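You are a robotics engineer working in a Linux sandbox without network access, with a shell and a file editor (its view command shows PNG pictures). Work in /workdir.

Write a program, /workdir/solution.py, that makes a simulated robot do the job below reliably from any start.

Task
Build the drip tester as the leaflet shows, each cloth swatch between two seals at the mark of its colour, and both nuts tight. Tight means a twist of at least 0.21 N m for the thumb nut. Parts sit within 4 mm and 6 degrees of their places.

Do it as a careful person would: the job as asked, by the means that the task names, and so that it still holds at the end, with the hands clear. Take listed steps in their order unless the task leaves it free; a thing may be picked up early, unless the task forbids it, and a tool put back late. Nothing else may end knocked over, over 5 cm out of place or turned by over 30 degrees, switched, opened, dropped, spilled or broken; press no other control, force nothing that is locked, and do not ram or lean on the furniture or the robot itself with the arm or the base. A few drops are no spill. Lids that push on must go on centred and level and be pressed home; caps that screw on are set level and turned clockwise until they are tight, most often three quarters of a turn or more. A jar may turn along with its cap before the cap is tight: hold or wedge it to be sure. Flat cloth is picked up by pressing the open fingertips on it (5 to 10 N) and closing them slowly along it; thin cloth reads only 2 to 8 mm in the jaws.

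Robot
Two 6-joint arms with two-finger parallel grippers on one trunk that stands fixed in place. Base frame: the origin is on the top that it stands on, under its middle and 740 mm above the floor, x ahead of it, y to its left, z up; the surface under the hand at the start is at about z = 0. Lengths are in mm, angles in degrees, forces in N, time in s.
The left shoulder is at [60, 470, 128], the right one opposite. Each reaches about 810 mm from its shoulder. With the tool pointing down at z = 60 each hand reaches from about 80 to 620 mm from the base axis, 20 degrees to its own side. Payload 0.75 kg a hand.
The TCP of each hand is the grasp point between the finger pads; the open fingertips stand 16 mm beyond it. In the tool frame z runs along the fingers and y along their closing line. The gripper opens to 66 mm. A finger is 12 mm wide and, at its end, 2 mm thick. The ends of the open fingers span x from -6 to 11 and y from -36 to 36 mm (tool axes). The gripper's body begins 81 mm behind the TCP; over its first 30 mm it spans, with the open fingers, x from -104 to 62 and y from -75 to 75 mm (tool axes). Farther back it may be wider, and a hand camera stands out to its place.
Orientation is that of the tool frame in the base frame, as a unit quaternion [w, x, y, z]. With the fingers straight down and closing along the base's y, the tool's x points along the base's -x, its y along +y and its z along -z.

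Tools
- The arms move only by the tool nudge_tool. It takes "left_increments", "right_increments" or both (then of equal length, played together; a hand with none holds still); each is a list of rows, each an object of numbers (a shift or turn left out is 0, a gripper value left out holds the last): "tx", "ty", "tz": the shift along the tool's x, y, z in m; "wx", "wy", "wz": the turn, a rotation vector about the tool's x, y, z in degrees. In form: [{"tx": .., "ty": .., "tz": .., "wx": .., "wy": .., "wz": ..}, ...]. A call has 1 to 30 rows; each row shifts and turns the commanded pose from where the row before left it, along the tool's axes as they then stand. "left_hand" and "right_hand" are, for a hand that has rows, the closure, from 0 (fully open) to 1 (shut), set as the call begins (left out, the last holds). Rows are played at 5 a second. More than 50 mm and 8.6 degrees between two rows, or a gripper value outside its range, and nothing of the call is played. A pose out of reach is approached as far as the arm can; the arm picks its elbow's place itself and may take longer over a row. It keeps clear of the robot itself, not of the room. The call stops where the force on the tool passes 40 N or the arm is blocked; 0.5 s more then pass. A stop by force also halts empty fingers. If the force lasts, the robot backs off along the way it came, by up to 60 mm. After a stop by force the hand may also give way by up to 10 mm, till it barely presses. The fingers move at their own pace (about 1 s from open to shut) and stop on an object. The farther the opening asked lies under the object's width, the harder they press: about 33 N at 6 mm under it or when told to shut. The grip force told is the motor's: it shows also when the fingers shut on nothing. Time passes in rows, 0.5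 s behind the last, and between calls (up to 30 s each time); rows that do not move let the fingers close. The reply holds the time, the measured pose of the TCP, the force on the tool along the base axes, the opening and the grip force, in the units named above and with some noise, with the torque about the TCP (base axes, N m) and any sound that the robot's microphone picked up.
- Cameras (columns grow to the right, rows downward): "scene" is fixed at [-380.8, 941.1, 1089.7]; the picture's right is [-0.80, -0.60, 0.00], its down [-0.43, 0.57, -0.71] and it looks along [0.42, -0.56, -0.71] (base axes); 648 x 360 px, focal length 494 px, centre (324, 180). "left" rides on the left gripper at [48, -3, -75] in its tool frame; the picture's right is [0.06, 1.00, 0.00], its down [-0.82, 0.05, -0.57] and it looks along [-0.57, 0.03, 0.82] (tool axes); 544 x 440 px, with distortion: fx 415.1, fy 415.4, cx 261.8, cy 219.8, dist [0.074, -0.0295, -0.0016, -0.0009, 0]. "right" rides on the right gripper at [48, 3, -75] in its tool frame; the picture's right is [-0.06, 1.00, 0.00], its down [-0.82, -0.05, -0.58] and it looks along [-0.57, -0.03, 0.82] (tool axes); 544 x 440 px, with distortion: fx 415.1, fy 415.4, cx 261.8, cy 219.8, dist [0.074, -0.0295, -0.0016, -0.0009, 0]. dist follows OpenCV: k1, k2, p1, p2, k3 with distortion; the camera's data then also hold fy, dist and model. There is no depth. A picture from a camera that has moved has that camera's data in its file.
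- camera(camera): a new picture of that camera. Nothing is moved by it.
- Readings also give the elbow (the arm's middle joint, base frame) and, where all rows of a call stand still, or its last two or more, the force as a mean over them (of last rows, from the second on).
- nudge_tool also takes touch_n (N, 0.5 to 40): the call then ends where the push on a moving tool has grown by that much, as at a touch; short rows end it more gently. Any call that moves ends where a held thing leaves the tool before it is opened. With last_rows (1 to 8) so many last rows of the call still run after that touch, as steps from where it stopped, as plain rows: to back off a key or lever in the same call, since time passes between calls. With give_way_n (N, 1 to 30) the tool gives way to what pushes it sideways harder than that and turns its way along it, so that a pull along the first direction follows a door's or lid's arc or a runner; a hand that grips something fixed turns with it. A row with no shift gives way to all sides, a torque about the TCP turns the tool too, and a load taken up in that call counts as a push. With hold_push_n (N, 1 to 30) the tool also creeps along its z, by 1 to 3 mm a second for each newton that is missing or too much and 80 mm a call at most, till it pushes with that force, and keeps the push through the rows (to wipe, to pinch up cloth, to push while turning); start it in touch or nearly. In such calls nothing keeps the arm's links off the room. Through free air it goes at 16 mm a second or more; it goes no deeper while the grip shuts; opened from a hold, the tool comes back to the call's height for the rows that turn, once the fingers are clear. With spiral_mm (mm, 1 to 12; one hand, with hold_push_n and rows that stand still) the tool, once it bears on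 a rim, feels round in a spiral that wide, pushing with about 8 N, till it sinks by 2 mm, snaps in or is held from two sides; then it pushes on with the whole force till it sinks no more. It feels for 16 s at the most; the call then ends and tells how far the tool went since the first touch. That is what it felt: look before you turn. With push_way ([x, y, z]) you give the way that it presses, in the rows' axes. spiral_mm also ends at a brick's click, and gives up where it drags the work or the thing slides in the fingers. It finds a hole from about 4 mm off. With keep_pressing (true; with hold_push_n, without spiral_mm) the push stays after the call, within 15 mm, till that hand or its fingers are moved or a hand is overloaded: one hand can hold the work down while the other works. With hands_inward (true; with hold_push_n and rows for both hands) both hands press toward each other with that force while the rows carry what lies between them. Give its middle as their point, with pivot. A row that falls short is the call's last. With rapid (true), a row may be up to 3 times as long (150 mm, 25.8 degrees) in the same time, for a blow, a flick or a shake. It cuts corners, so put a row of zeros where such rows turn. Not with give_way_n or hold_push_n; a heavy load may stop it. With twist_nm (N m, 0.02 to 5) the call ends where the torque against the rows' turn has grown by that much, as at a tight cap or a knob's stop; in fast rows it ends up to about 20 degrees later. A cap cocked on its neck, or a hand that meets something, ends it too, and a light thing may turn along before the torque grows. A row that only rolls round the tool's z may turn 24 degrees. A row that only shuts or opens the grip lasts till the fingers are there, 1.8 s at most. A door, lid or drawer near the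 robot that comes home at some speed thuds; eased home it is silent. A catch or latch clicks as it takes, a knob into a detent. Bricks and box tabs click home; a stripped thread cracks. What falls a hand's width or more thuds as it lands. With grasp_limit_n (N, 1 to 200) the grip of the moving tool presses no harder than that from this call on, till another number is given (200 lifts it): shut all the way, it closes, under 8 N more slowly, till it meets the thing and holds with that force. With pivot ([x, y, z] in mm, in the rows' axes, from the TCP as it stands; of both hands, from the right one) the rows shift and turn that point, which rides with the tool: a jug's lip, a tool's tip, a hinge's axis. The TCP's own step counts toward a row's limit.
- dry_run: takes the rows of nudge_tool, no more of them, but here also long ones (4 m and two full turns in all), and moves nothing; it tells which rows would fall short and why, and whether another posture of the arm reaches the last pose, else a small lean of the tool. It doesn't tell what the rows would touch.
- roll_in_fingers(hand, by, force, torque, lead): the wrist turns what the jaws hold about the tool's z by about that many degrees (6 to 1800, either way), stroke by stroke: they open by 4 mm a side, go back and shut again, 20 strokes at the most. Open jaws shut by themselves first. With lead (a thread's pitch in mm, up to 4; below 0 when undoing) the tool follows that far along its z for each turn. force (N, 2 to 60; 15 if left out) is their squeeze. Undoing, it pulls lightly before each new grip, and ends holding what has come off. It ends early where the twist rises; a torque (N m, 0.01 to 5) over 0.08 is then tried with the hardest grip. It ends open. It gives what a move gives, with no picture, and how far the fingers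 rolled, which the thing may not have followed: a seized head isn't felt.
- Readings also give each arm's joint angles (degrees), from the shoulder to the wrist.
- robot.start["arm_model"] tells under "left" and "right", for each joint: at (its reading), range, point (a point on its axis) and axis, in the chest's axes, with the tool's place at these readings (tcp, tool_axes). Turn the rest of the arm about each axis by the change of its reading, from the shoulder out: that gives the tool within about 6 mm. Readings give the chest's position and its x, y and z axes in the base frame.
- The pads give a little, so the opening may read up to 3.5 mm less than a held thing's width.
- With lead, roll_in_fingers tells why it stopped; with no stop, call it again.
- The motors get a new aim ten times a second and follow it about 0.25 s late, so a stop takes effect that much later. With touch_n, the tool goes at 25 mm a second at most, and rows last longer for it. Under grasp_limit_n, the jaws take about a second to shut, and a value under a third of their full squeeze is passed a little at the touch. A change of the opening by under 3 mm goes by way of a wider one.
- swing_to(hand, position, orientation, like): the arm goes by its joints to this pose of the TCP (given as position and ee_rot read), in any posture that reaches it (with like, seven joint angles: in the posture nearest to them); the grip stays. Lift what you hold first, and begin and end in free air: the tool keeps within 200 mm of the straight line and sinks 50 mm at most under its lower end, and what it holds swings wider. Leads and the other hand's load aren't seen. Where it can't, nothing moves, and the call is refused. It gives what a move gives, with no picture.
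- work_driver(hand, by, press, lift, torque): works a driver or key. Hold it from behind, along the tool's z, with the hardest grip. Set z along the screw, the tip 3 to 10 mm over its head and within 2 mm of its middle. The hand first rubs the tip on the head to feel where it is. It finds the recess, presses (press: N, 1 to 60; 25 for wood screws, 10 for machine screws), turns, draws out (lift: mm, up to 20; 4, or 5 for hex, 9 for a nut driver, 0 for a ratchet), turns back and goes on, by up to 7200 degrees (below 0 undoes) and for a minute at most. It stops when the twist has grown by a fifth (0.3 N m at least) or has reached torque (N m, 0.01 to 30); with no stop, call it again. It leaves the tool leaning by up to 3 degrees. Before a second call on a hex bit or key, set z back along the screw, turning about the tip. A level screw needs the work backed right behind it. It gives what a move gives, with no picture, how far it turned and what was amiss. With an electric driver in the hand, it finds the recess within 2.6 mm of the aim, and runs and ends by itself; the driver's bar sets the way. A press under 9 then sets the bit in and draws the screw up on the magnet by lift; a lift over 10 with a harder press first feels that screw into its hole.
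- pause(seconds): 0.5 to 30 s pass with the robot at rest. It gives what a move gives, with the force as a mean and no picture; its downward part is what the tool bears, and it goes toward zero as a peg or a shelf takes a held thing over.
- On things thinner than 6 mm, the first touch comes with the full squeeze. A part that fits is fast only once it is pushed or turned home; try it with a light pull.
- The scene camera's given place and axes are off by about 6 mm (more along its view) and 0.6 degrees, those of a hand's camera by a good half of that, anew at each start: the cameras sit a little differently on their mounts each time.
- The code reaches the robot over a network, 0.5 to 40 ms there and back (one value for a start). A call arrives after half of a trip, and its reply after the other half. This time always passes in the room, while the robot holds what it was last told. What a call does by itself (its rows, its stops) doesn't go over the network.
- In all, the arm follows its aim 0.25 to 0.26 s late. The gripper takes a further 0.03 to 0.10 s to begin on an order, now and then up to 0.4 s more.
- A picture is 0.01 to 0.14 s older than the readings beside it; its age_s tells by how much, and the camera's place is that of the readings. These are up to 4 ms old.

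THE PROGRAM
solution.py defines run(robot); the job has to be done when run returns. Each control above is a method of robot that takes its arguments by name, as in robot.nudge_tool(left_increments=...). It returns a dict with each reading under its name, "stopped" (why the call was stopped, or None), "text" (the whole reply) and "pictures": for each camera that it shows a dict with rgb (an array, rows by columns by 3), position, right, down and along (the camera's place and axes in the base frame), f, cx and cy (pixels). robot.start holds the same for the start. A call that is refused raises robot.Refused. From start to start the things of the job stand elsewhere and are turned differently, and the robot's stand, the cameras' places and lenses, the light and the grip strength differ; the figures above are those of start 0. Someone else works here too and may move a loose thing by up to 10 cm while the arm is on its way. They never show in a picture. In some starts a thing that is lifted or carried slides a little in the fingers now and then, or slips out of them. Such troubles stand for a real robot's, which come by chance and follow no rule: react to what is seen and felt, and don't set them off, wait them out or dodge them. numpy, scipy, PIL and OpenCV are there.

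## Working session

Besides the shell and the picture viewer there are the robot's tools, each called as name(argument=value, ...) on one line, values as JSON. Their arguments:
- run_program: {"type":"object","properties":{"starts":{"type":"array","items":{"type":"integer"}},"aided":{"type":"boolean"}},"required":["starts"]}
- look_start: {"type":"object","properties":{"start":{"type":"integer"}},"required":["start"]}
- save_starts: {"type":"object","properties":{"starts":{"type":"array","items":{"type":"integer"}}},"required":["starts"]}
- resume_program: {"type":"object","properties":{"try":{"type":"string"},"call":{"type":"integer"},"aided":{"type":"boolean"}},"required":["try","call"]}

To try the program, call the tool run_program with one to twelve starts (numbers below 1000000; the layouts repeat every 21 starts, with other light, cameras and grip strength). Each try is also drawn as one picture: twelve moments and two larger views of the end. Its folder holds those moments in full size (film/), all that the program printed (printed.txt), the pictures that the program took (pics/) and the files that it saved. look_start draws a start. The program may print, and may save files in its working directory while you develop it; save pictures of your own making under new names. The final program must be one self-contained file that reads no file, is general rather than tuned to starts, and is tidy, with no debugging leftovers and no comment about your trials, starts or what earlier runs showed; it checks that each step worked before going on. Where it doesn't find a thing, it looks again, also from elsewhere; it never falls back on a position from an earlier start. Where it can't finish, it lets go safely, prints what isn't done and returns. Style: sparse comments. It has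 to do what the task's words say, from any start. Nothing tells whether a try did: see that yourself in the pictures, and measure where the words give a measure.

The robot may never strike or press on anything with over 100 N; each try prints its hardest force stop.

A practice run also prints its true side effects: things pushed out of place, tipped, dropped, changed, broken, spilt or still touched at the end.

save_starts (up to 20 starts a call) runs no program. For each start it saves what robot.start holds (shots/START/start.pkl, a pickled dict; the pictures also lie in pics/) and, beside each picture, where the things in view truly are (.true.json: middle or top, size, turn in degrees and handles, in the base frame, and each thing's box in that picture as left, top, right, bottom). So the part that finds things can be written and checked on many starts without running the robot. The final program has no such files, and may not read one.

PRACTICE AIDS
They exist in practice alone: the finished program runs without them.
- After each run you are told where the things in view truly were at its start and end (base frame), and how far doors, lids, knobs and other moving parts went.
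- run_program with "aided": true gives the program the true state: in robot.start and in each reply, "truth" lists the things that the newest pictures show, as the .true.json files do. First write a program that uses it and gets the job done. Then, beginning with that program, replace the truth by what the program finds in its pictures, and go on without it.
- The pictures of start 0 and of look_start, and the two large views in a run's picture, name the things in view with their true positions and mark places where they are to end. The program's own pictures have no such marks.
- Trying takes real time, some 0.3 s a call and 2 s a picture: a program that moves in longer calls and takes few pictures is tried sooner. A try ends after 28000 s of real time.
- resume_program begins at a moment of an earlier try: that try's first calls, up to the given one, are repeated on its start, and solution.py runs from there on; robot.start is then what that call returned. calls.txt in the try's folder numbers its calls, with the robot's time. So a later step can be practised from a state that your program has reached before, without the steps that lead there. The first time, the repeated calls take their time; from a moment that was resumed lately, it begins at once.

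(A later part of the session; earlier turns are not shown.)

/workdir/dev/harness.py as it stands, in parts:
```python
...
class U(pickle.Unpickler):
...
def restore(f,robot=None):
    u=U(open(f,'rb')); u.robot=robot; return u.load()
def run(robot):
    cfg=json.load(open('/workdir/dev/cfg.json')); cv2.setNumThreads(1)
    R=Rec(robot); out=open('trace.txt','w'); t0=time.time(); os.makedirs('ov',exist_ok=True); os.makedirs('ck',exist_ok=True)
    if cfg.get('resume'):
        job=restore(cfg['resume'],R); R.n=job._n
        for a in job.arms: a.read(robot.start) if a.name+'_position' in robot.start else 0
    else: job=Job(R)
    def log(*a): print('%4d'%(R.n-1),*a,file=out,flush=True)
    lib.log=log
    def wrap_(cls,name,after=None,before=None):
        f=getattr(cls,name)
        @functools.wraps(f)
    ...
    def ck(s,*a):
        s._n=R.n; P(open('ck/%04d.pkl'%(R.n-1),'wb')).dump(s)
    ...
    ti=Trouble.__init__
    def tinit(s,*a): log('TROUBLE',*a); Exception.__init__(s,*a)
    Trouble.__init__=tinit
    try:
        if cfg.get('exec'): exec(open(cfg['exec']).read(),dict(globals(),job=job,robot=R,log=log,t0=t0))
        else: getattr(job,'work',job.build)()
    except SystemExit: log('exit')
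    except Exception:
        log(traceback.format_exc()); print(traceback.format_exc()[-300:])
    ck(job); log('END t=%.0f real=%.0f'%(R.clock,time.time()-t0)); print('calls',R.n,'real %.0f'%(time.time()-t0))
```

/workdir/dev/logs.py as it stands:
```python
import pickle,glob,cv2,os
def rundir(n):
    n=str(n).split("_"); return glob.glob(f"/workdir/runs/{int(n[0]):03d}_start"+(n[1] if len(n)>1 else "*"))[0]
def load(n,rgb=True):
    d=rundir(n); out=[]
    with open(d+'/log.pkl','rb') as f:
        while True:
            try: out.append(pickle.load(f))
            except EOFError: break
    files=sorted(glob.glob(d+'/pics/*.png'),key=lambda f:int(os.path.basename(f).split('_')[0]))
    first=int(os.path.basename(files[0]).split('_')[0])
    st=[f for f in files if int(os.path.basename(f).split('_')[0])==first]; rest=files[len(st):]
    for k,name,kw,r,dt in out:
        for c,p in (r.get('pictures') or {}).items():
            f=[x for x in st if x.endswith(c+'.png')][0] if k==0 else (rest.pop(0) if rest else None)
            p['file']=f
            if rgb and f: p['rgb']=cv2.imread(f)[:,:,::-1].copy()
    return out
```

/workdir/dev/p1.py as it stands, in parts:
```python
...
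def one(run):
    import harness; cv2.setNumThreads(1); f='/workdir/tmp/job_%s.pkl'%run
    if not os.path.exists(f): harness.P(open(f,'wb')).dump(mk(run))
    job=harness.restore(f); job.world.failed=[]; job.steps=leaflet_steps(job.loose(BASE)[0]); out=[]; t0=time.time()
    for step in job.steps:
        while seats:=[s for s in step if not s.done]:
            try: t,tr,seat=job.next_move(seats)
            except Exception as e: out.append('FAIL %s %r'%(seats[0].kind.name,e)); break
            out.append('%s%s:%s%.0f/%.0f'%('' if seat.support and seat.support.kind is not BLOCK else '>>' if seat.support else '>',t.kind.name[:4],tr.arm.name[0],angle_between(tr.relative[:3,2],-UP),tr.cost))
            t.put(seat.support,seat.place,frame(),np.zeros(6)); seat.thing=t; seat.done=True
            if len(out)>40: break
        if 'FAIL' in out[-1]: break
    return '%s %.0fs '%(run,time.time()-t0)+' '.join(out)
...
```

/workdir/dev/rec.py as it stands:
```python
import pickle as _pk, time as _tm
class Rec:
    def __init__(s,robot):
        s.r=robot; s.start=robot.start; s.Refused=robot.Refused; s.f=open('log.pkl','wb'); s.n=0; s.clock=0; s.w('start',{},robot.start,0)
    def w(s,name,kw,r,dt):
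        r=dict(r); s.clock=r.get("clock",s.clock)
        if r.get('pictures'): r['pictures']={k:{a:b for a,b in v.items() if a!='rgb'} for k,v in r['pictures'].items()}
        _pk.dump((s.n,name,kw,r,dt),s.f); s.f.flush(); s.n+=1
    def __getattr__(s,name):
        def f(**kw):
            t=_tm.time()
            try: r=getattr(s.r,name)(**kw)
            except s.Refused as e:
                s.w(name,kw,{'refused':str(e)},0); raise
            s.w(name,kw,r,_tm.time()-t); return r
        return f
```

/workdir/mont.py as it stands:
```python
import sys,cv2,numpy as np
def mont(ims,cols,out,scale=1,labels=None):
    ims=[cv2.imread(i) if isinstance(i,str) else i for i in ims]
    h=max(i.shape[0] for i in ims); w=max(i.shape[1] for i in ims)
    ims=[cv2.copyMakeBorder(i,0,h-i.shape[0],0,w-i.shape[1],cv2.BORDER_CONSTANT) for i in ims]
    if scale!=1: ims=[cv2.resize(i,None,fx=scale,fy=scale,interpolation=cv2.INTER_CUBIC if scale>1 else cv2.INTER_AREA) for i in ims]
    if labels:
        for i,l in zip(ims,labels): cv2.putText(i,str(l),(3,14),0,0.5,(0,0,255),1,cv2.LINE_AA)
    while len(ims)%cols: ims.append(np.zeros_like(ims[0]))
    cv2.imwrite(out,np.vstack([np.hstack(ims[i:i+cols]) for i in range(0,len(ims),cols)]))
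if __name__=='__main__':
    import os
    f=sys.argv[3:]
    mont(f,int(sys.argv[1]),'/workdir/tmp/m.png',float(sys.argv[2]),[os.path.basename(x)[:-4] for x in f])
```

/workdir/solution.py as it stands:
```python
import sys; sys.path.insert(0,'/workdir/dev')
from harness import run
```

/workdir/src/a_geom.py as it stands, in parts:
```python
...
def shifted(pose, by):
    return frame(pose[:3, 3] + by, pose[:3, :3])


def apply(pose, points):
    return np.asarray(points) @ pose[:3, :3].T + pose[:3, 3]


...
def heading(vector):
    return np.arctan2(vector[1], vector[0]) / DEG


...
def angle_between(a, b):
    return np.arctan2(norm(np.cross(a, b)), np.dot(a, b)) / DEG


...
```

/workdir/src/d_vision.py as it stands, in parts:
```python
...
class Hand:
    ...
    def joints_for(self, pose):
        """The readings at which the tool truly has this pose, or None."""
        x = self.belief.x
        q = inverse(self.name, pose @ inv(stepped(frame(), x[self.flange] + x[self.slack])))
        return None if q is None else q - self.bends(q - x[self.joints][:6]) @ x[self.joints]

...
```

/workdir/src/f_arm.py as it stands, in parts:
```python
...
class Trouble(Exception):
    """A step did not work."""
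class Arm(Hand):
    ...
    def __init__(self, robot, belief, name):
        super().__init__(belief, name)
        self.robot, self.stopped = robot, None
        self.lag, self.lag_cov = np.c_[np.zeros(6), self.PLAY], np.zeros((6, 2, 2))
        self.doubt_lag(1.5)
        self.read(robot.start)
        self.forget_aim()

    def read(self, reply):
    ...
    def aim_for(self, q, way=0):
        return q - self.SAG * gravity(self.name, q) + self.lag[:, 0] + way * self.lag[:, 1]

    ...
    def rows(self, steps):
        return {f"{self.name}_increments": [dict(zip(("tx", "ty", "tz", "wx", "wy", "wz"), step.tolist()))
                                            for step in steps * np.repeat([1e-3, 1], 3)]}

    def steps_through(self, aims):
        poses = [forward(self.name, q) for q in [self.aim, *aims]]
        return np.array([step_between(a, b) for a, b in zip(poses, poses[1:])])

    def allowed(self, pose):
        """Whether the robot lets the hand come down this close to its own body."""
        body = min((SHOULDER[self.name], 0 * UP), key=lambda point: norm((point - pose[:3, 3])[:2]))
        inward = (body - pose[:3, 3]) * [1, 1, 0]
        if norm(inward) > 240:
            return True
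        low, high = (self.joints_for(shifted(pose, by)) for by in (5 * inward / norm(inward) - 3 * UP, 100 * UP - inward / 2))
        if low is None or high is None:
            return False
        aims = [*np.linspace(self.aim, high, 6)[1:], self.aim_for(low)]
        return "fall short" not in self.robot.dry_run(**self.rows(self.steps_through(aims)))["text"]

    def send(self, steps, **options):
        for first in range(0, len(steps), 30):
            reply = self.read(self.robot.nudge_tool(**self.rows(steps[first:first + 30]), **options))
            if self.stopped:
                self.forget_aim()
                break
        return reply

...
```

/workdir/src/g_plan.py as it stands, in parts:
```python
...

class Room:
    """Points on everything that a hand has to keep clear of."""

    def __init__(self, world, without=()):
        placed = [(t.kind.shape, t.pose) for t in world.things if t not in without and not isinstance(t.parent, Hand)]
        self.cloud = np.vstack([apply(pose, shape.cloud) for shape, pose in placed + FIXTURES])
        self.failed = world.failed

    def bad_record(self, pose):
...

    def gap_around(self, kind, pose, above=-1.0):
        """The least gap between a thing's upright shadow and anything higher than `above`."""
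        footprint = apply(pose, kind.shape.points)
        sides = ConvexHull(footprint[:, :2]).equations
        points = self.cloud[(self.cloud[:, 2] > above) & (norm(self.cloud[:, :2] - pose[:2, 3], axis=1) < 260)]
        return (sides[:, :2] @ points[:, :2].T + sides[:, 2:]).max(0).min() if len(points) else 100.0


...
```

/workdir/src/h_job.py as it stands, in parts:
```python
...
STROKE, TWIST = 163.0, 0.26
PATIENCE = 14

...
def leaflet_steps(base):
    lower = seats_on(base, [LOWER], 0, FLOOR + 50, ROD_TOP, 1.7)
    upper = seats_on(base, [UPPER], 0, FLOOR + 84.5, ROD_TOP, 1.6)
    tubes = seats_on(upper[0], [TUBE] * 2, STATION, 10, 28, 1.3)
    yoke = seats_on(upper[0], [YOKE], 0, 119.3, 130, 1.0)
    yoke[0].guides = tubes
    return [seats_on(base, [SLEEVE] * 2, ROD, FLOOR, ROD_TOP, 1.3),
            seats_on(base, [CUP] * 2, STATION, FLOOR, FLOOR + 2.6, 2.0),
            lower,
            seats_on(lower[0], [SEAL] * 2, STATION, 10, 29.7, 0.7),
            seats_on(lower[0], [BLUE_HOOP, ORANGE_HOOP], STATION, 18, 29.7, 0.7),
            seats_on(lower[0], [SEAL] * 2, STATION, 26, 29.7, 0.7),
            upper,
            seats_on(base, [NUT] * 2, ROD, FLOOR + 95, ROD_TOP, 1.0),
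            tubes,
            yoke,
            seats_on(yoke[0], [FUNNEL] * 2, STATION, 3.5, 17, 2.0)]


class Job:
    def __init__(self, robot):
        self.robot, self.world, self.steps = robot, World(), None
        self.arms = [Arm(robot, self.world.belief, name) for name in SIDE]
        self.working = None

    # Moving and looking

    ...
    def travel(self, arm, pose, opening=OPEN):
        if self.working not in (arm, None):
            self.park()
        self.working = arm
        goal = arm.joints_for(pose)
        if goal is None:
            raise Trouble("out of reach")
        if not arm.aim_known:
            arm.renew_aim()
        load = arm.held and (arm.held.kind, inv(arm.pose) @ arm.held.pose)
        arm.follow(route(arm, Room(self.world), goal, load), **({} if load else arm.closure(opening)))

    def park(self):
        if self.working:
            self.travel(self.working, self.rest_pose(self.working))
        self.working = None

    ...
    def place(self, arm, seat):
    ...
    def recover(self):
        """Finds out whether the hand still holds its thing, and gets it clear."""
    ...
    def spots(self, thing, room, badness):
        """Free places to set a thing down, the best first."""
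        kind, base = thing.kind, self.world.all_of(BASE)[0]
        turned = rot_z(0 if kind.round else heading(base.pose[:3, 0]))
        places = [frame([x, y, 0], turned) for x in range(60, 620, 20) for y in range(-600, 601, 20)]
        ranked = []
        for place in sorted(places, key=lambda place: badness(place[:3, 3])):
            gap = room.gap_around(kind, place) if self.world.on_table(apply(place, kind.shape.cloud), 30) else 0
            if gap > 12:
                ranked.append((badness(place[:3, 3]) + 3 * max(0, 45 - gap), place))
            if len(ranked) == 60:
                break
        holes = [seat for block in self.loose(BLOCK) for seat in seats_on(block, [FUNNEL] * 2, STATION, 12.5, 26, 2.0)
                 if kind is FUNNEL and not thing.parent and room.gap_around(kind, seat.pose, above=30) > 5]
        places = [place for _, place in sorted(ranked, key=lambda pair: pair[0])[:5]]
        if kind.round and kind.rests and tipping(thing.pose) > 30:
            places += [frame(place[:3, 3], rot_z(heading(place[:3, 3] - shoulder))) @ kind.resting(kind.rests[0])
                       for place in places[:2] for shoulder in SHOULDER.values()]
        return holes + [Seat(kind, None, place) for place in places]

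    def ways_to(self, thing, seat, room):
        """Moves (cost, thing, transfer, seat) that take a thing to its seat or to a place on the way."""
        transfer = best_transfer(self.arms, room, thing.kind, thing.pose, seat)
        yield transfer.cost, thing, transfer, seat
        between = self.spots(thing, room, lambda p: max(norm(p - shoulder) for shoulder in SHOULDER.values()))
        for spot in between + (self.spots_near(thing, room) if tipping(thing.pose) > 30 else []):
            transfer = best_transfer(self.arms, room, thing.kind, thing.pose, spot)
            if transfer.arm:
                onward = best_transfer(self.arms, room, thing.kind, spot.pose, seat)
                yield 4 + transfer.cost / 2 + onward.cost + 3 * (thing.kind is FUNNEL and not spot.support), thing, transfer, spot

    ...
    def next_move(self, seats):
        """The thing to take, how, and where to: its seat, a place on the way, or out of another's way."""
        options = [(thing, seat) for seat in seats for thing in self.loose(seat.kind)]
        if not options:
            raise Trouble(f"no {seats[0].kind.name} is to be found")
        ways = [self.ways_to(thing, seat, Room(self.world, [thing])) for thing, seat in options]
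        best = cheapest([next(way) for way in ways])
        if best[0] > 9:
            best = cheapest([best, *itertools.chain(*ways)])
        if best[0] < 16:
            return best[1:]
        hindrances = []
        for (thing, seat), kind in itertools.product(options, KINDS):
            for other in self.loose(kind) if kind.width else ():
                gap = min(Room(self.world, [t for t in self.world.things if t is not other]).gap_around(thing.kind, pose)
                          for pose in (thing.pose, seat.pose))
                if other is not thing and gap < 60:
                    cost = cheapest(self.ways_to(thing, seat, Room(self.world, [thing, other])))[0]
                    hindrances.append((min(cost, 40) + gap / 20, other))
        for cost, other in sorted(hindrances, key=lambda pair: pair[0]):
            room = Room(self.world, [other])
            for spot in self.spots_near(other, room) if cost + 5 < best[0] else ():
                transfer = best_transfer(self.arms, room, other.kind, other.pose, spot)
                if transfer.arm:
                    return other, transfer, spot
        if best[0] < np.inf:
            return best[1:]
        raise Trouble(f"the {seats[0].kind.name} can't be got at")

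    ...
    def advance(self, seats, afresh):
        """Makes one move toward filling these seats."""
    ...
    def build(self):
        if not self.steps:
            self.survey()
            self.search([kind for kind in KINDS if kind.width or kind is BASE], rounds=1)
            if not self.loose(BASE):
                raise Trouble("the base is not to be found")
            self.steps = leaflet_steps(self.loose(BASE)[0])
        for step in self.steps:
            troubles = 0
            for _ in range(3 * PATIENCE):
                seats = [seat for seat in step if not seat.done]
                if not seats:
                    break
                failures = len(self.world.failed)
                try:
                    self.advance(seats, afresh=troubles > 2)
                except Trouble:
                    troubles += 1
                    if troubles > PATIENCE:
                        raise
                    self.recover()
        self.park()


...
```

```bash
cd /workdir; grep -E "MOVE|homed|rise|SEATED|TROUBLE|jaws 0|END|stroke|tight|Error|line" runs/016_start9/trace.txt | cut -c1-170
```

```text
 357 MOVE t=474 real=3 nut [ 279. -374.    0.] right cost 0.0 tilt 0 turn 30 -> base [106.6   0.  108.4]
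 364   jaws 0 -> 28.7 
 370   homed [ 0.59 -0.18  0.02 -0.06 -0.05 -0.  ]
 371   rise [-0.71  0.46 10.63] 10.599999999999994
 377   stroke False 162.9817727320387 27.3 [-0.12  0.42 18.5 ]
 380   stroke False 162.62732029998455 28.9 [-0.09  0.05 22.02]
 383   stroke False 162.82979669343604 29.2 [-0.49  0.29 20.78]
 386   stroke False 162.4359440786901 28.5 [ 1.08  0.35 21.92]
 389   stroke False 162.17047877450034 28.4 [-0.99  0.52 20.74]
 392   stroke False 161.96742911067065 28.5 [-1.01  0.39 21.4 ]
 394   stroke True 61.997936177548695 28.8 [-0.66 -0.32 21.44]
 402   tight True 0.26 -24.138923833380527 28.4 [ 2.59  0.01 20.49]
 405   SEATED [-0.2  0.1  0.1  0.  -0.   0. ] 0.8518518518518519
1269 MOVE t=572 real=418 yoke [ 529. -447.    0.] right cost 1.0 tilt 10 turn 180 -> table [ 440. -540.    0.]
1277   jaws 0 -> 40.9 
1283   homed [-0.27 -0.74 -0.81  0.    0.11 -0.01]
1284   rise [ 2.13  0.27 -1.1 ] -3
1288   SEATED [ 2.2  0.8  0.   0.   0.  -0. ] 0.7638888888888888
2152 MOVE t=639 real=715 yoke [ 440. -542.    0.] right cost 4.2 tilt 30 turn 0 -> table [ 480. -420.    0.]
2159   jaws 0 -> 41.1 
2168   homed [-1.48 -0.   -1.24 -0.12  0.28  0.04]
2169   rise [-0.45  0.41 -0.9 ] -3
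2173   SEATED [ 0.5  0.3  0.   0.   0.  -0.3] 0.8414634146341463
3037 MOVE t=718 real=1054 yoke [ 480. -421.    0.] right cost 4.3 tilt 30 turn 180 -> table [ 440. -540.    0.]
3044   jaws 0 -> 41.0 
3051   homed [ 1.52 -0.23 -0.25 -0.04 -0.14 -0.29]
3052   rise [-0.38 -0.57 -1.02] -3
3056   SEATED [-0.4 -0.3  0.   0.   0.   0.1] 0.8674698795180723
3920 MOVE t=788 real=1366 yoke [ 440. -540.    0.] right cost 4.3 tilt 30 turn 0 -> table [ 480. -420.    0.]
3927   jaws 0 -> 41.0 
3935   homed [-1.31 -0.27 -0.03  0.05  0.07 -0.12]
3936   rise [-0.54  0.81 -0.72] -3
3940   SEATED [ 0.4  0.8  0.   0.   0.  -0.3] 0.8641975308641975
4804 MOVE t=858 real=1624 yoke [ 481. -421.    0.] right cost 4.3 tilt 30 turn 180 -> table [ 440. -540.    0.]
4811   jaws 0 -> 40.9 
4818   homed [-0.11 -0.57  0.42  0.08  0.06 -0.22]
4819   rise [-0.47  0.8  -0.72] -3
4823   SEATED [-0.6 -0.   0.   0.   0.   0.4] 0.8048780487804879
5687 MOVE t=930 real=1893 yoke [ 440. -539.    0.] right cost 4.3 tilt 30 turn 0 -> table [ 480. -420.    0.]
5694   jaws 0 -> 41.2 
5701   homed [-0.66  0.35 -0.4  -0.1   0.13  0.  ]
5702   rise [ 0.03  0.45 -0.71] -3
5706   SEATED [ 0.5  0.5  0.   0.   0.  -0.2] 0.8875
6570 MOVE t=1000 real=2222 yoke [ 480. -421.    0.] right cost 4.4 tilt 30 turn 180 -> table [ 440. -540.    0.]
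6577   jaws 0 -> 41.0 
6585   homed [-0.92 -0.16  0.57  0.02  0.23 -0.21]
6586   rise [-0.36  0.98 -0.76] -3
6590   SEATED [-0.6  0.5  0.   0.   0.   0.4] 0.8192771084337349
7454 MOVE t=1078 real=2510 yoke [ 441. -540.    0.] right cost 4.3 tilt 30 turn 0 -> table [ 480. -420.    0.]
7461   jaws 0 -> 40.9 
7469   homed [-0.19 -0.03  2.03  0.02 -0.06  0.09]
7470   rise [-0.61  1.52 -0.62] -3
7474   SEATED [ 0.   1.6  0.   0.   0.  -0.4] 0.8518518518518519
8344 MOVE t=1150 real=2815 yoke [ 482. -420.    0.] right cost 4.3 tilt 30 turn 180 -> table [ 440. -540.    0.]
8351   jaws 0 -> 41.1 
8358   homed [ 1.   -0.98  0.28  0.08  0.17 -0.41]
8359   rise [-0.57 -0.88 -0.78] -3
8363   SEATED [-0.9 -0.8  0.   0.   0.   0.3] 0.8192771084337349
9233 MOVE t=1219 real=3092 yoke [ 439. -539.    0.] right cost 4.3 tilt 30 turn 0 -> table [ 480. -420.    0.]
9240   jaws 0 -> 40.9 
9247   homed [-0.07 -0.1   0.67  0.11  0.17  0.19]
9248   rise [ 0.05 -0.28 -0.62] -3
9252   SEATED [ 1.2 -0.4  0.   0.   0.  -0.7] 0.8395061728395061
10122 MOVE t=1293 real=3366 yoke [ 479. -421.    0.] right cost 4.4 tilt 30 turn 180 -> table [ 440. -540.    0.]
10129   jaws 0 -> 41.1 
10136   homed [-0.23 -0.19  0.93  0.12  0.2  -0.06]
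10137   rise [-0.33  0.39 -0.53] -3
10141   SEATED [-0.5  0.4  0.   0.   0.   0.5] 0.8554216867469879
11011 MOVE t=1366 real=3631 yoke [ 440. -540.    0.] right cost 4.3 tilt 30 turn 0 -> table [ 480. -420.    0.]
11018   jaws 0 -> 41.1 
11025   homed [-0.59 -0.78 -0.45 -0.08  0.38 -0.11]
11026   rise [-1.29  0.57 -0.69] -3
11030   SEATED [-0.2  0.4  0.   0.   0.  -0.6] 0.8072289156626506
11900 MOVE t=1440 real=3962 yoke [ 480. -420.    0.] right cost 4.2 tilt 30 turn 180 -> table [ 440. -540.    0.]
11908   jaws 0 -> 40.9 
11915   homed [-0.55 -0.04  0.11 -0.02 -0.02 -0.55]
11916   rise [-0.09  0.3  -0.89] -3
11920   SEATED [-0.3  0.1  0.   0.   0.   0.5] 0.7710843373493976
12790 MOVE t=1515 real=4264 yoke [ 440. -540.    0.] right cost 4.3 tilt 30 turn 0 -> table [ 480. -420.    0.]
12797   jaws 0 -> 41.2 
12804   homed [-1.38 -0.55  0.51  0.03  0.35  0.19]
12805   rise [-0.54  1.91 -0.34] -3
12809   SEATED [ 0.3  3.1  0.   0.   0.  -0.5] 0.9375
13679 MOVE t=1588 real=4507 yoke [ 483. -421.    0.] right cost 4.3 tilt 30 turn 180 -> table [ 440. -540.    0.]
13686   jaws 0 -> 41.2 
13695   homed [-0.45  0.79 -0.23  0.24  0.44 -0.4 ]
13696   rise [ 0.11 -0.88 -0.54] -3
13700   SEATED [-0.4 -0.6  0.   0.   0.   0.3] 0.8433734939759037
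14570 MOVE t=1662 real=4796 yoke [ 440. -539.    0.] right cost 4.4 tilt 30 turn 0 -> table [ 480. -420.    0.]
14577   jaws 0 -> 41.1 
14584   homed [-0.54 -0.2  -0.76 -0.19  0.41  0.2 ]
14585   rise [-0.25  0.68 -0.4 ] -3
14589   SEATED [ 0.2  0.8  0.   0.   0.  -0.8] 0.9259259259259259
15459 MOVE t=1736 real=5086 yoke [ 481. -420.    0.] right cost 4.2 tilt 30 turn 180 -> table [ 440. -540.    0.]
15466   jaws 0 -> 41.2 
15473   homed [ 0.96 -0.17 -0.6   0.11  0.06 -0.19]
15474   rise [-0.94 -0.18 -0.79] -3
15478   SEATED [-1.2 -1.   0.   0.   0.   0.4] 0.8554216867469879
16348 MOVE t=1810 real=5379 yoke [ 439. -539.    0.] right cost 4.4 tilt 30 turn 0 -> table [ 480. -420.    0.]
16355   jaws 0 -> 41.0 
16362   homed [ 0.52 -0.66 -0.1   0.13  0.14  0.15]
16363   rise [-0.63 -0.48 -0.55] -3
16367   SEATED [ 0.1 -0.4  0.   0.   0.  -0.4] 0.8641975308641975
17237 MOVE t=1884 real=5675 yoke [ 480. -420.    0.] right cost 4.3 tilt 30 turn 180 -> table [ 440. -540.    0.]
17244   jaws 0 -> 41.1 
17251   homed [ 0.48  0.89  0.65  0.11  0.34 -0.13]
17252   rise [-0.69  1.53 -0.46] -3
17256   SEATED [-1.4 -0.   0.   0.   0.   0.4] 0.8674698795180723
18126 MOVE t=1956 real=5943 yoke [ 440. -539.    0.] right cost 4.3 tilt 30 turn 0 -> table [ 480. -420.    0.]
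18133   jaws 0 -> 41.0 
18140   homed [-0.72 -0.41  0.05 -0.07  0.2   0.12]
18141   rise [-0.15  0.98 -0.64] -3
18145   SEATED [ 1.1 -0.1  0.   0.   0.  -1. ] 0.875
19015 MOVE t=2029 real=6228 yoke [ 480. -421.    0.] right cost 4.3 tilt 30 turn 180 -> table [ 440. -540.    0.]
19022   jaws 0 -> 40.9 
19029   homed [-0.86 -0.62 -0.12 -0.11  0.16 -0.55]
19030   rise [-1.07  0.75 -0.55] -3
19034   SEATED [-1.1  0.2  0.   0.   0.   0.6] 0.8214285714285714
19904 MOVE t=2102 real=6503 yoke [ 440. -539.    0.] right cost 4.3 tilt 30 turn 0 -> table [ 480. -420.    0.]
19911   jaws 0 -> 41.1 
19918   homed [-0.48  0.04  1.6  -0.16  0.14  0.8 ]
19919   rise [-0.6   0.31 -0.63] -3
19923   SEATED [ 0.2  0.5  0.   0.   0.  -0.6] 0.8024691358024691
20793 MOVE t=2174 real=6808 yoke [ 480. -420.    0.] right cost 4.3 tilt 30 turn 180 -> table [ 440. -540.    0.]
20800   jaws 0 -> 40.9 
20807   homed [-0.43 -0.24  0.64  0.25  0.41 -0.56]
20808   rise [-0.72  2.35 -0.74] -3
20812   SEATED [-1.   1.2  0.   0.   0.   0.4] 0.7951807228915663
21682 MOVE t=2250 real=7066 yoke [ 441. -539.    0.] right cost 4.3 tilt 30 turn 0 -> table [ 480. -420.    0.]
21689   jaws 0 -> 40.9 
21696   homed [-0.79  0.34 -0.47  0.03  0.31  0.59]
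21697   rise [-0.87  0.03 -0.46] -3
21701   SEATED [ 0.1  0.   0.   0.   0.  -0.8] 0.9012345679012346
22571 MOVE t=2323 real=7331 yoke [ 480. -420.    0.] right cost 4.2 tilt 30 turn 180 -> table [ 440. -540.    0.]
22580   jaws 0 -> 41.0 
22587   homed [-0.83 -0.01  0.48 -0.25  0.13 -0.23]
22588   rise [-0.51  1.61 -0.66] -3
22592   SEATED [-1.   0.4  0.   0.   0.   1. ] 0.8674698795180723
23462 MOVE t=2400 real=7606 yoke [ 441. -539.    0.] right cost 4.3 tilt 30 turn 0 -> table [ 480. -420.    0.]
23470   jaws 0 -> 41.1 
23478   homed [-1.29  0.   -0.34 -0.    0.43  0.31]
23479   rise [-0.47  0.28 -0.55] -3
23483   SEATED [ 0.2  0.5  0.   0.   0.  -0.2] 0.8292682926829268
24353 MOVE t=2473 real=7885 yoke [ 480. -420.    0.] right cost 4.3 tilt 30 turn 180 -> table [ 440. -540.    0.]
24360   jaws 0 -> 40.9 
24367   homed [ 1.04 -0.95 -0.29 -0.02  0.09 -0.37]
24368   rise [-0.77 -0.37 -0.5 ] -3
24372   SEATED [-0.7 -0.7  0.   0.   0.   0.8] 0.8571428571428571
25242 MOVE t=2545 real=8160 yoke [ 440. -539.    0.] right cost 4.3 tilt 30 turn 0 -> table [ 480. -420.    0.]
25249   jaws 0 -> 41.2 
25256   homed [-0.93 -0.5  -0.3   0.02  0.29 -0.16]
25257   rise [ 0.06  1.56 -0.33] -3
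25261   SEATED [ 0.7  1.5  0.   0.   0.  -1. ] 0.9259259259259259
26131 MOVE t=2616 real=8447 yoke [ 481. -421.    0.] right cost 4.3 tilt 30 turn 180 -> table [ 440. -540.    0.]
26139   jaws 0 -> 40.9 
26146   homed [ 0.19  0.09  1.03  0.05  0.28 -0.41]
26147   rise [-0.91 -0.69 -0.63] -3
26151   SEATED [-1.5 -1.4  0.   0.   0.   0.9] 0.8095238095238095
27021 MOVE t=2692 real=8706 yoke [ 439. -538.    0.] right cost 4.3 tilt 30 turn 0 -> table [ 480. -420.    0.]
27028   jaws 0 -> 40.9 
27035   homed [ 0.69  0.63  1.23  0.43 -0.1   0.12]
27036   rise [ 0.1   0.77 -0.57] -3
27040   SEATED [ 0.5  0.9  0.   0.   0.  -0.8] 0.8674698795180723
27910 MOVE t=2764 real=9043 yoke [ 481. -421.    0.] right cost 4.3 tilt 30 turn 180 -> table [ 440. -540.    0.]
27917   jaws 0 -> 40.9 
27924   homed [-0.18 -0.2   0.02  0.02  0.31 -0.53]
27925   rise [-0.59  0.86 -0.7 ] -3
27929   SEATED [-1.2  0.4  0.   0.   0.   0.9] 0.8313253012048193
28799 MOVE t=2836 real=9389 yoke [ 441. -539.    0.] right cost 4.3 tilt 30 turn 0 -> table [ 480. -420.    0.]
28806   jaws 0 -> 40.9 
28813   homed [-0.46 -0.82 -0.21 -0.    0.18 -0.04]
28814   rise [ 0.32  0.08 -0.58] -3
28818   SEATED [ 1.2 -0.2  0.   0.   0.  -1. ] 0.9625
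29688 MOVE t=2906 real=9767 yoke [ 480. -421.    0.] right cost 4.3 tilt 30 turn 180 -> table [ 440. -540.    0.]
29695   jaws 0 -> 40.9 
29702   homed [ 0.81 -0.54 -0.08 -0.07 -0.15 -0.44]
29703   rise [-0.03 -0.8  -0.5 ] -3
29707   SEATED [-0.6 -1.1  0.   0.   0.   0.8] 0.7976190476190477
30583 MOVE t=2980 real=10125 yoke [ 439. -539.    0.] right cost 4.3 tilt 30 turn 0 -> table [ 480. -420.    0.]
30590   jaws 0 -> 41.2 
30598   homed [ 0.29 -0.73  1.02  0.19  0.31  0.24]
30599   rise [-0.71 -0.11 -0.54] -3
30603   SEATED [ 0.2 -0.6  0.   0.   0.  -0.7] 0.8148148148148148
31473 MOVE t=3053 real=10506 yoke [ 479. -420.    0.] right cost 4.2 tilt 30 turn 180 -> table [ 440. -540.    0.]
31480   jaws 0 -> 40.9 
31487   homed [ 0.57 -0.15  1.45 -0.08  0.15 -0.77]
31488   rise [-0.73  0.21 -0.95] -3
31492   SEATED [-0.8 -0.3  0.   0.   0.   0.9] 0.8433734939759037
32362 MOVE t=3118 real=10847 yoke [ 440. -539.    0.] right cost 4.3 tilt 30 turn 0 -> table [ 480. -420.    0.]
32369   jaws 0 -> 41.0 
32376   homed [-0.7   0.91 -0.29  0.17  0.26  0.16]
32377   rise [-0.39  0.52 -0.24] -3
32381   SEATED [ 0.3  0.5  0.   0.   0.  -1.2] 0.8780487804878049
33251 MOVE t=3180 real=11213 yoke [ 480. -420.    0.] right cost 4.2 tilt 30 turn 180 -> table [ 440. -540.    0.]
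33258   jaws 0 -> 40.9 
33265   homed [-0.36 -0.7   0.32  0.11  0.13 -0.47]
33266   rise [-0.44  0.28 -0.53] -3
33270   SEATED [-0.2  0.   0.   0.   0.   0.5] 0.8571428571428571
34140 MOVE t=3242 real=11555 yoke [ 440. -540.    0.] right cost 4.3 tilt 30 turn 0 -> table [ 480. -420.    0.]
34147   jaws 0 -> 40.9 
34154   homed [-0.57 -0.34  0.43 -0.05  0.09  0.02]
34155   rise [ 0.55  1.26 -0.74] -3
34159   SEATED [ 0.9  0.7  0.   0.   0.  -0.7] 0.8536585365853658
35029 MOVE t=3303 real=11907 yoke [ 480. -421.    0.] right cost 4.3 tilt 30 turn 180 -> table [ 440. -540.    0.]
35036   jaws 0 -> 40.7 
35043   homed [ 0.6  -0.56 -0.35 -0.07 -0.09 -0.55]
35044   rise [-0.3   0.72 -0.65] -3
35048   SEATED [-1.   0.2  0.   0.   0.   0.8] 0.8333333333333334
35918 MOVE t=3370 real=12236 yoke [ 440. -539.    0.] right cost 4.3 tilt 30 turn 0 -> table [ 480. -420.    0.]
35925   jaws 0 -> 41.1 
35933   homed [-0.01  0.64  0.45  0.14  0.1   0.44]
35934   rise [ 0.04  1.25 -0.48] -3
35938   SEATED [ 0.8  1.1  0.   0.   0.  -0.3] 0.8795180722891566
36808 MOVE t=3437 real=12599 yoke [ 481. -421.    0.] right cost 4.4 tilt 30 turn 180 -> table [ 440. -540.    0.]
36815   jaws 0 -> 41.0 
36822   homed [-0.16  0.08  0.39  0.06  0.24 -0.39]
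36823   rise [-0.82  0.76 -0.58] -3
36827   SEATED [-1.5  0.2  0.   0.   0.   0.7] 0.8571428571428571
36834 MOVE t=3504 real=12640 tube [ 274. -571.    0.] right cost 0.0 tilt 0 turn 330 -> teal plate [40.  0. 10.]
36842   jaws 0 -> 28.9 
36849   homed [-0.42  0.18 -0.19  0.07  0.58  0.06]
36850   rise [-0.49  0.3  10.03] 10
36851   rise [-1.18  0.73  0.44]
36855   SEATED [ 0.7 -0.3  0.  -0.2 -0.4 -0. ] 0.8045977011494253
36856 MOVE t=3532 real=12687 tube [ 395. -406.    0.] right cost 1.0 tilt 10 turn 0 -> teal plate [-40.   0.  10.]
36863   jaws 0 -> 28.7 
36870   homed [-0.36  0.23 -2.65  0.03  0.3  -0.12]
36871   rise [-0.15  0.01 11.52] 10
36872   rise [-2.09  0.24  0.64]
36876   SEATED [ 0.1  0.3  0.1 -0.1 -0.2  0. ] 0.9152542372881356
36877 MOVE t=3557 real=12735 yoke [ 440. -539.    0.] right cost 0.9 tilt 20 turn 0 -> teal plate [  0.    0.  119.3]
36885   jaws 0 -> 41.0 
36895   homed [-0.93  0.03 -0.03  0.02  0.4  -0.13]
36896   rise [-0.28  0.75  2.39] 2.700000000000003
36897   rise [0.06 0.46 2.2 ]
36901   SEATED [-0.   0.4  0.2  0.   0.5 -0.1] 0.9130434782608695
36903 MOVE t=3592 real=12798 funnel [135. 216.   1.] right cost 3.4 tilt 40 turn 75 -> yoke [40.   0.   3.5]
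36912   jaws 0 -> 50.8 
36918   homed [-0.09 -1.24 -0.01  0.1   0.35  0.25]
36919   rise [0.61 0.74 9.41] 5.5
36920   rise [-0.63  0.91  0.09]
36924   SEATED [ 0.7 -0.4 -0.6  0.2 -0.3  0. ] 0.8148148148148148
36925 MOVE t=3625 real=12858 funnel [633. 228.   2.] left cost 5.5 tilt 50 turn 285 -> yoke [-40.    0.    3.5]
36933   jaws 0 -> 50.8 
36941   homed [ 0.19 -1.47  0.57 -0.2   0.01 -0.12]
36942   rise [ 0.73  0.06 -1.35] 5.5
36943   rise [-1.53  0.42 -3.  ]
36947   SEATED [-1.4  0.1 -0.7  0.6 -0.3  0. ] 0.8888888888888888
36948 END t=3662 real=12925
```

```bash
cd /workdir; python - <<'E'
import pickle,collections,re
f=open('runs/016_start9/log.pkl','rb'); c=collections.Counter(); ex={}
for i in range(1300):
    n,name,kw,r,dt=pickle.load(f)
    if name=='dry_run' and n>405:
        k=re.sub(r'\d+\.\d+','#',r['text'])[:150]; c[k]+=1; ex[k]=r['text']
for k,v in c.most_common(8): print(v,ex[k][:400])
E
du -sh runs; df -h /workdir | tail -1
```

```text
790 right hand would fall short: row 6 (row 6: the arm would meet the robot's body; short by 27.0 mm and 0.0 degrees; no clear posture reaches the last pose from here; it does with the tool turned by [-20.0, 22.0, -4.0] degrees about the base axes)
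382 every row is in reach
48 left hand would fall short: row 6 (row 6: the arm would meet the robot's body; short by 3.0 mm and 0.0 degrees; no clear posture reaches the last pose from here; it does with the tool turned by [-13.0, 8.0, -1.0] degrees about the base axes)
434M	runs
/dev/vda        252G  3.4G   78G   5% /
```

View /workdir/runs/016_start9/film.png

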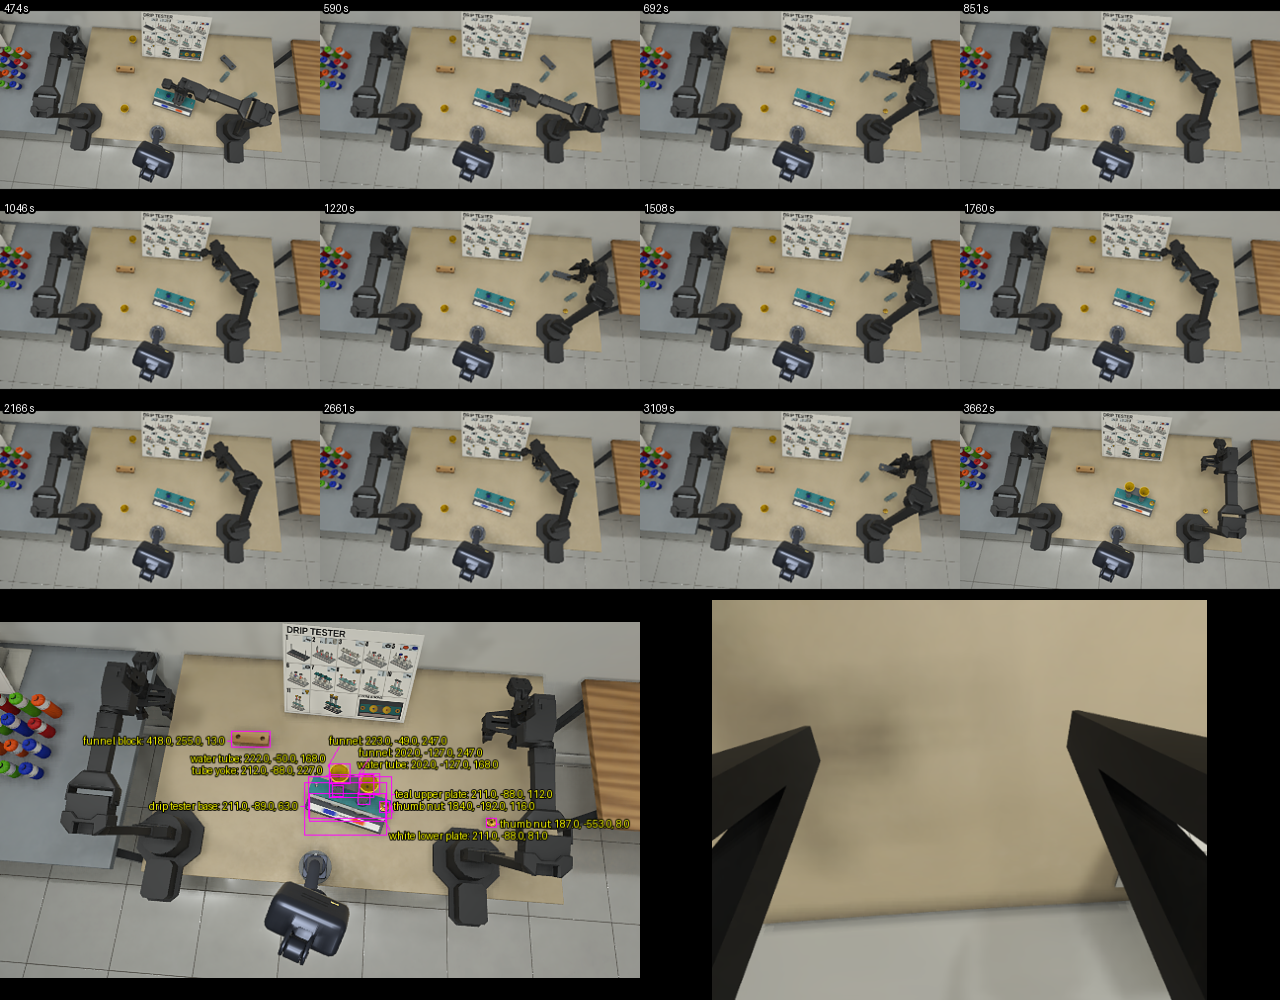

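```bash
cd /workdir/dev; export OMP_NUM_THREADS=1 OPENBLAS_NUM_THREADS=1; cat > p3.py <<'E'
import lib,harness
from lib import *
f=open('/workdir/runs/016_start9/log.pkl','rb'); T=[]
for i in range(1000):
    n,name,kw,r,dt=pickle.load(f)
    if name=='dry_run' and n>405: T.append(r['text'])
class R:
    def dry_run(s,**k): return {'text':T.pop(0)}
job=harness.restore('/workdir/runs/016_start9/ck/0405.pkl',R())
seen={}
al=Arm.allowed
def allowed(s,p):
    n=len(T); r=al(s,p)
    if norm(p[:2,3]-[187,-553])<40: seen[(round(angle_between(p[:3,2],-UP)),round(heading(-p[:3,0])),round(float(p[:3,2]@(-p[:3,0]*[1,1,0])),2))]=(r,n-len(T))
    return r
Arm.allowed=allowed
wt=Job.ways_to
def ways(s,t,seat,room):
    for w in wt(s,t,seat,room):
        print(' ',round(w[0],1),w[3].place[:3,3],w[2].cost,len(room.cloud)); yield w
Job.ways_to=ways
t,tr,seat=job.next_move([s for s in job.steps[7] if not s.done]); print(t.kind.name)
print([k for k,v in seen.items() if v[0]]); print(len(seen))
E
python p3.py 2>&1 | tail -40 | cut -c1-1200
```

```text
  inf [-106.6    0.   108.4] inf 15888
  inf [120.   0.   0.] 3.3480359132554813 15888
  inf [120.  20.   0.] 3.1268328951486555 15888
  inf [100.   0.   0.] 3.0515127748725392 15888
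  inf [120.  40.   0.] 2.963790690280809 15888
  inf [100.  20.   0.] 3.052381410972271 15888
  inf [-106.6    0.   108.4] inf 15380
  inf [120.   0.   0.] 3.3480359132554813 15380
  inf [120.  20.   0.] 3.1268328951486555 15380
  inf [100.   0.   0.] 3.0515127748725392 15380
  inf [120.  40.   0.] 2.963790690280809 15380
  inf [100.  20.   0.] 3.052381410972271 15380
  inf [-106.6    0.   108.4] inf 15468
  inf [120.   0.   0.] 3.3480359132554813 15468
  inf [120.  20.   0.] 3.1268328951486555 15468
  inf [100.   0.   0.] 3.0515127748725392 15468
  inf [120.  40.   0.] 2.963790690280809 15468
  inf [100.  20.   0.] 3.052381410972271 15468
  inf [-106.6    0.   108.4] inf 15468
  inf [120.   0.   0.] 3.3480359132554813 15468
  inf [120.  20.   0.] 3.1268328951486555 15468
  inf [100.   0.   0.] 3.0515127748725392 15468
  inf [120.  40.   0.] 2.963790690280809 15468
  inf [100.  20.   0.] 3.052381410972271 15468
  inf [-106.6    0.   108.4] inf 15168
  inf [120.   0.   0.] 1.0605223667073655 15168
  inf [120.  20.   0.] 0.8393193486005396 15168
  inf [100.   0.   0.] 0.7639992283244231 15168
  inf [120.  40.   0.] 0.6762771437326929 15168
  inf [100.  20.   0.] 0.764867864424155 15168
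  inf [-106.6    0.   108.4] inf 15168
  inf [120.   0.   0.] 3.3480359132554813 15168
  inf [120.  20.   0.] 3.1268328951486555 15168
  inf [100.   0.   0.] 3.0515127748725392 15168
  inf [120.  40.   0.] 2.963790690280809 15168
  inf [100.  20.   0.] 3.052381410972271 15168
yoke
[(0, -45, 0.0), (10, -45, -0.17), (30, 75, 0.43), (30, -105, -0.43), (0, -30, 0.0), (10, 180, 0.17), (20, -165, 0.32)]
38
```

```bash
cd /workdir; python - <<'E'
s=open('src/f_arm.py').read()
a=s.index('    def allowed('); b=s.index('    def send(')
s=s[:a]+'''    def allowed(self, pose):
        """Whether the robot lets the hand come this close to its own body."""
        inward = min((SHOULDER[self.name] - pose[:3, 3]) * [1, 1, 0], -pose[:3, 3] * [1, 1, 0], key=norm)
        if norm(inward) > 225:
            return True
        key = (*(pose[:3, 3] / 6).round(), *(pose[:3, :3].ravel() * 12).round())
        if key not in self.verdicts:
            low = self.joints_for(shifted(pose, 4 * inward / norm(inward) - 2 * UP))
            if low is None:
                return False
            aims = [*np.linspace(self.aim, low - [0, 10, 0, 0, 0, 0], 5)[1:], self.aim_for(low)]
            self.verdicts[key] = "row 5" not in self.robot.dry_run(**self.rows(self.steps_through(aims)))["text"]
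        return self.verdicts[key]

'''+s[b:]
s=s.replace("self.robot, self.stopped = robot, None","self.robot, self.stopped, self.verdicts = robot, None, {}")
open('src/f_arm.py','w').write(s)

s=open('src/g_plan.py').read()
s=s.replace('''    def gap_around(self, kind, pose, above=-1.0):
        """The least gap between a thing's upright shadow and anything higher than `above`."""
        footprint = apply(pose, kind.shape.points)
        sides = ConvexHull(footprint[:, :2]).equations
        points = self.cloud[(self.cloud[:, 2] > above) & (norm(self.cloud[:, :2] - pose[:2, 3], axis=1) < 260)]
        return (sides[:, :2] @ points[:, :2].T + sides[:, 2:]).max(0).min() if len(points) else 100.0
''','''    def gap_around(self, kind, pose, above=-1.0):
        return shadow_gap(kind, pose, self.cloud[self.cloud[:, 2] > above])
''')
s=s.replace('''class Room:''','''def shadow_gap(kind, pose, points):
    """The least gap between a thing and these points, as seen from above."""
    sides = ConvexHull(apply(pose, kind.shape.points)[:, :2]).equations
    points = points[norm(points[:, :2] - pose[:2, 3], axis=1) < 260]
    return (sides[:, :2] @ points[:, :2].T + sides[:, 2:]).max(0).min(initial=200)


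class Room:''')
open('src/g_plan.py','w').write(s)

s=open('src/h_job.py').read()
s=s.replace('''                gap = min(Room(self.world, [t for t in self.world.things if t is not other]).gap_around(thing.kind, pose)
                          for pose in (thing.pose, seat.pose))
                if other is not thing and gap < 60:
''','''                gap = min(shadow_gap(thing.kind, pose, apply(other.pose, kind.shape.cloud)) for pose in (thing.pose, seat.pose))
                if other is not thing and gap < 30 + kind.height / 2 and self.shunted[other] < 2:
''')
s=s.replace('''                if transfer.arm:
                    return other, transfer, spot''','''                if transfer.arm:
                    self.shunted[other] += 1
                    return other, transfer, spot''')
s=s.replace("        self.working = None\n\n    # Moving","        self.working, self.shunted = None, collections.Counter()\n\n    # Moving")
s=s.replace("lambda p: max(norm(p - shoulder) for shoulder in SHOULDER.values()))","lambda p: max(norm(p - s) for s in SHOULDER.values()) + max(0, 170 - norm(p)))")
s=s.replace("0, 119.3, 130, 1.0)","0, 120, 130, 1.0)").replace("STATION, 3.5, 17, 2.0)","STATION, 1.5, 17, 2.0)").replace("STATION, 12.5, 26, 2.0)","STATION, 10.5, 26, 2.0)")
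a=s.index('        for step in self.steps:\n            troubles'); b=s.index('        self.park()\n\n\ndef run')
s=s[:a]+'''        for step in self.steps:
            moves = troubles = 0
            while seats := [seat for seat in step if not seat.done]:
                moves += 1
                if moves > PATIENCE:
                    raise Trouble(f"the {seats[0].kind.name} did not go on in {PATIENCE} moves")
                try:
                    self.advance(seats, afresh=troubles > 2)
                except Trouble:
                    troubles += 1
                    self.recover()
'''+s[b:]
s=s.replace("PATIENCE = 14","PATIENCE = 16")
open('src/h_job.py','w').write(s)
s=open('dev/rec.py').read()
s=s.replace("            t=_tm.time()\n","            t=_tm.time()\n            if t>s.deadline: raise SystemExit\n").replace("s.n=0; s.clock=0;","s.n=0; s.clock=0; s.deadline=_tm.time()+3000;")
open('dev/rec.py','w').write(s)
s=open('dev/harness.py').read()
s=s.replace("    if cfg.get('resume'):","    R.deadline=t0+cfg.get('limit',2400)\n    if cfg.get('resume'):")
s=s.replace("    def tinit(s,*a): log('TROUBLE',*a); Exception.__init__(s,*a)","    nt=[0]\n    def tinit(s,*a):\n        log('TROUBLE',*a); Exception.__init__(s,*a); nt[0]+=1\n        if nt[0]>cfg.get('troubles',10): raise SystemExit")
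s=s.replace("ck(job); log('END t=%.0f real=%.0f'%(R.clock,time.time()-t0)); print('calls',R.n,'real %.0f'%(time.time()-t0))","ck(job); log('END t=%.0f real=%.0f'%(R.clock,time.time()-t0)); print('real %.0f'%(time.time()-t0),'troubles',nt[0],'open',[x.kind.name for st in job.steps or [] for x in st if not x.done][:2])")
open('dev/harness.py','w').write(s)
s=open('dev/p1.py').read()
s=s.replace("job.world.failed=[];","job.world.failed=[]; job.shunted=collections.Counter();")
open('dev/p1.py','w').write(s)
E
export OMP_NUM_THREADS=1 OPENBLAS_NUM_THREADS=1; cd dev; time python p1.py 8_0 8_6 8_4 8_11 | cut -c1-400; echo '{"limit":2400,"troubles":8}' > cfg.json
```

```text
8_0 8s slee:l10/1 slee:r10/1 cup:l10/0 cup:l10/1 whit:l10/0 seal:l10/1 seal:l10/1 oran:r10/1 blue:r30/6 seal:l10/0 >>funn:l30/5 seal:l10/0 teal:r20/3 nut:r0/0 >nut:r10/0 nut:l0/0 tube:r20/3 tube:l20/4 yoke:r30/4 funn:l20/0 funn:l20/0
8_6 8s slee:l10/1 slee:l40/8 cup:l10/1 cup:l20/2 whit:l20/3 seal:l10/1 seal:l20/4 oran:r10/1 blue:r10/1 seal:l10/0 >funn:l80/1 seal:l20/4 teal:r10/0 nut:r0/0 >nut:r10/0 nut:l0/0 tube:r0/0 tube:r10/2 yoke:r20/0 funn:l30/2 funn:r50/7
8_4 10s slee:l10/1 >slee:l10/1 slee:r10/1 cup:l10/1 cup:l30/4 >whit:l10/0 whit:r10/1 seal:l10/2 seal:l30/7 blue:r10/1 oran:r10/1 seal:l10/2 >>funn:l10/0 seal:r10/2 teal:r10/0 nut:r0/0 nut:r0/1 tube:r0/0 tube:r0/1 yoke:r20/0 funn:l40/5 >funn:l10/0 funn:r20/0
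8_11 8s slee:l10/1 slee:l30/5 cup:l10/0 cup:l10/1 whit:l10/0 seal:l10/1 seal:l10/1 blue:r10/1 oran:r10/1 seal:l10/1 >funn:l10/0 seal:l10/1 teal:r10/0 nut:r0/0 >nut:r0/1 nut:l0/0 tube:r10/1 tube:r20/3 yoke:r20/1 funn:l20/0 funn:r30/1
real	0m18.062s
user	0m33.807s
sys	0m0.430s
```

```bash
cd /workdir; for d in runs/008_*; do python - "$d" <<'E'
import sys,os,pickle
d=sys.argv[1]; f=open(d+'/log.pkl','rb'); t=0
try:
    while 1: t+=pickle.load(f)[4]
except EOFError: pass
import time
print(d,'calls %.0f'%t,[time.strftime('%H:%M:%S',time.gmtime(os.path.getmtime(d+'/'+x))) for x in ('solution.py','log.pkl','film.png')])
E
done
```

```text
runs/008_start0 calls 56 ['16:01:44', '16:02:41', '00:00:00']
runs/008_start1 calls 55 ['16:01:43', '16:02:39', '00:00:00']
runs/008_start10 calls 51 ['16:02:12', '16:03:04', '00:00:00']
runs/008_start11 calls 52 ['16:02:12', '16:03:06', '00:00:00']
runs/008_start2 calls 60 ['16:01:12', '16:02:14', '00:00:00']
runs/008_start3 calls 50 ['16:02:12', '16:03:04', '00:00:00']
runs/008_start4 calls 52 ['16:02:11', '16:03:04', '00:00:00']
runs/008_start5 calls 59 ['16:01:12', '16:02:13', '00:00:00']
runs/008_start6 calls 55 ['16:01:42', '16:02:38', '00:00:00']
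runs/008_start7 calls 58 ['16:01:12', '16:02:12', '00:00:00']
runs/008_start8 calls 58 ['16:01:13', '16:02:12', '00:00:00']
runs/008_start9 calls 53 ['16:01:43', '16:02:37', '00:00:00']
```

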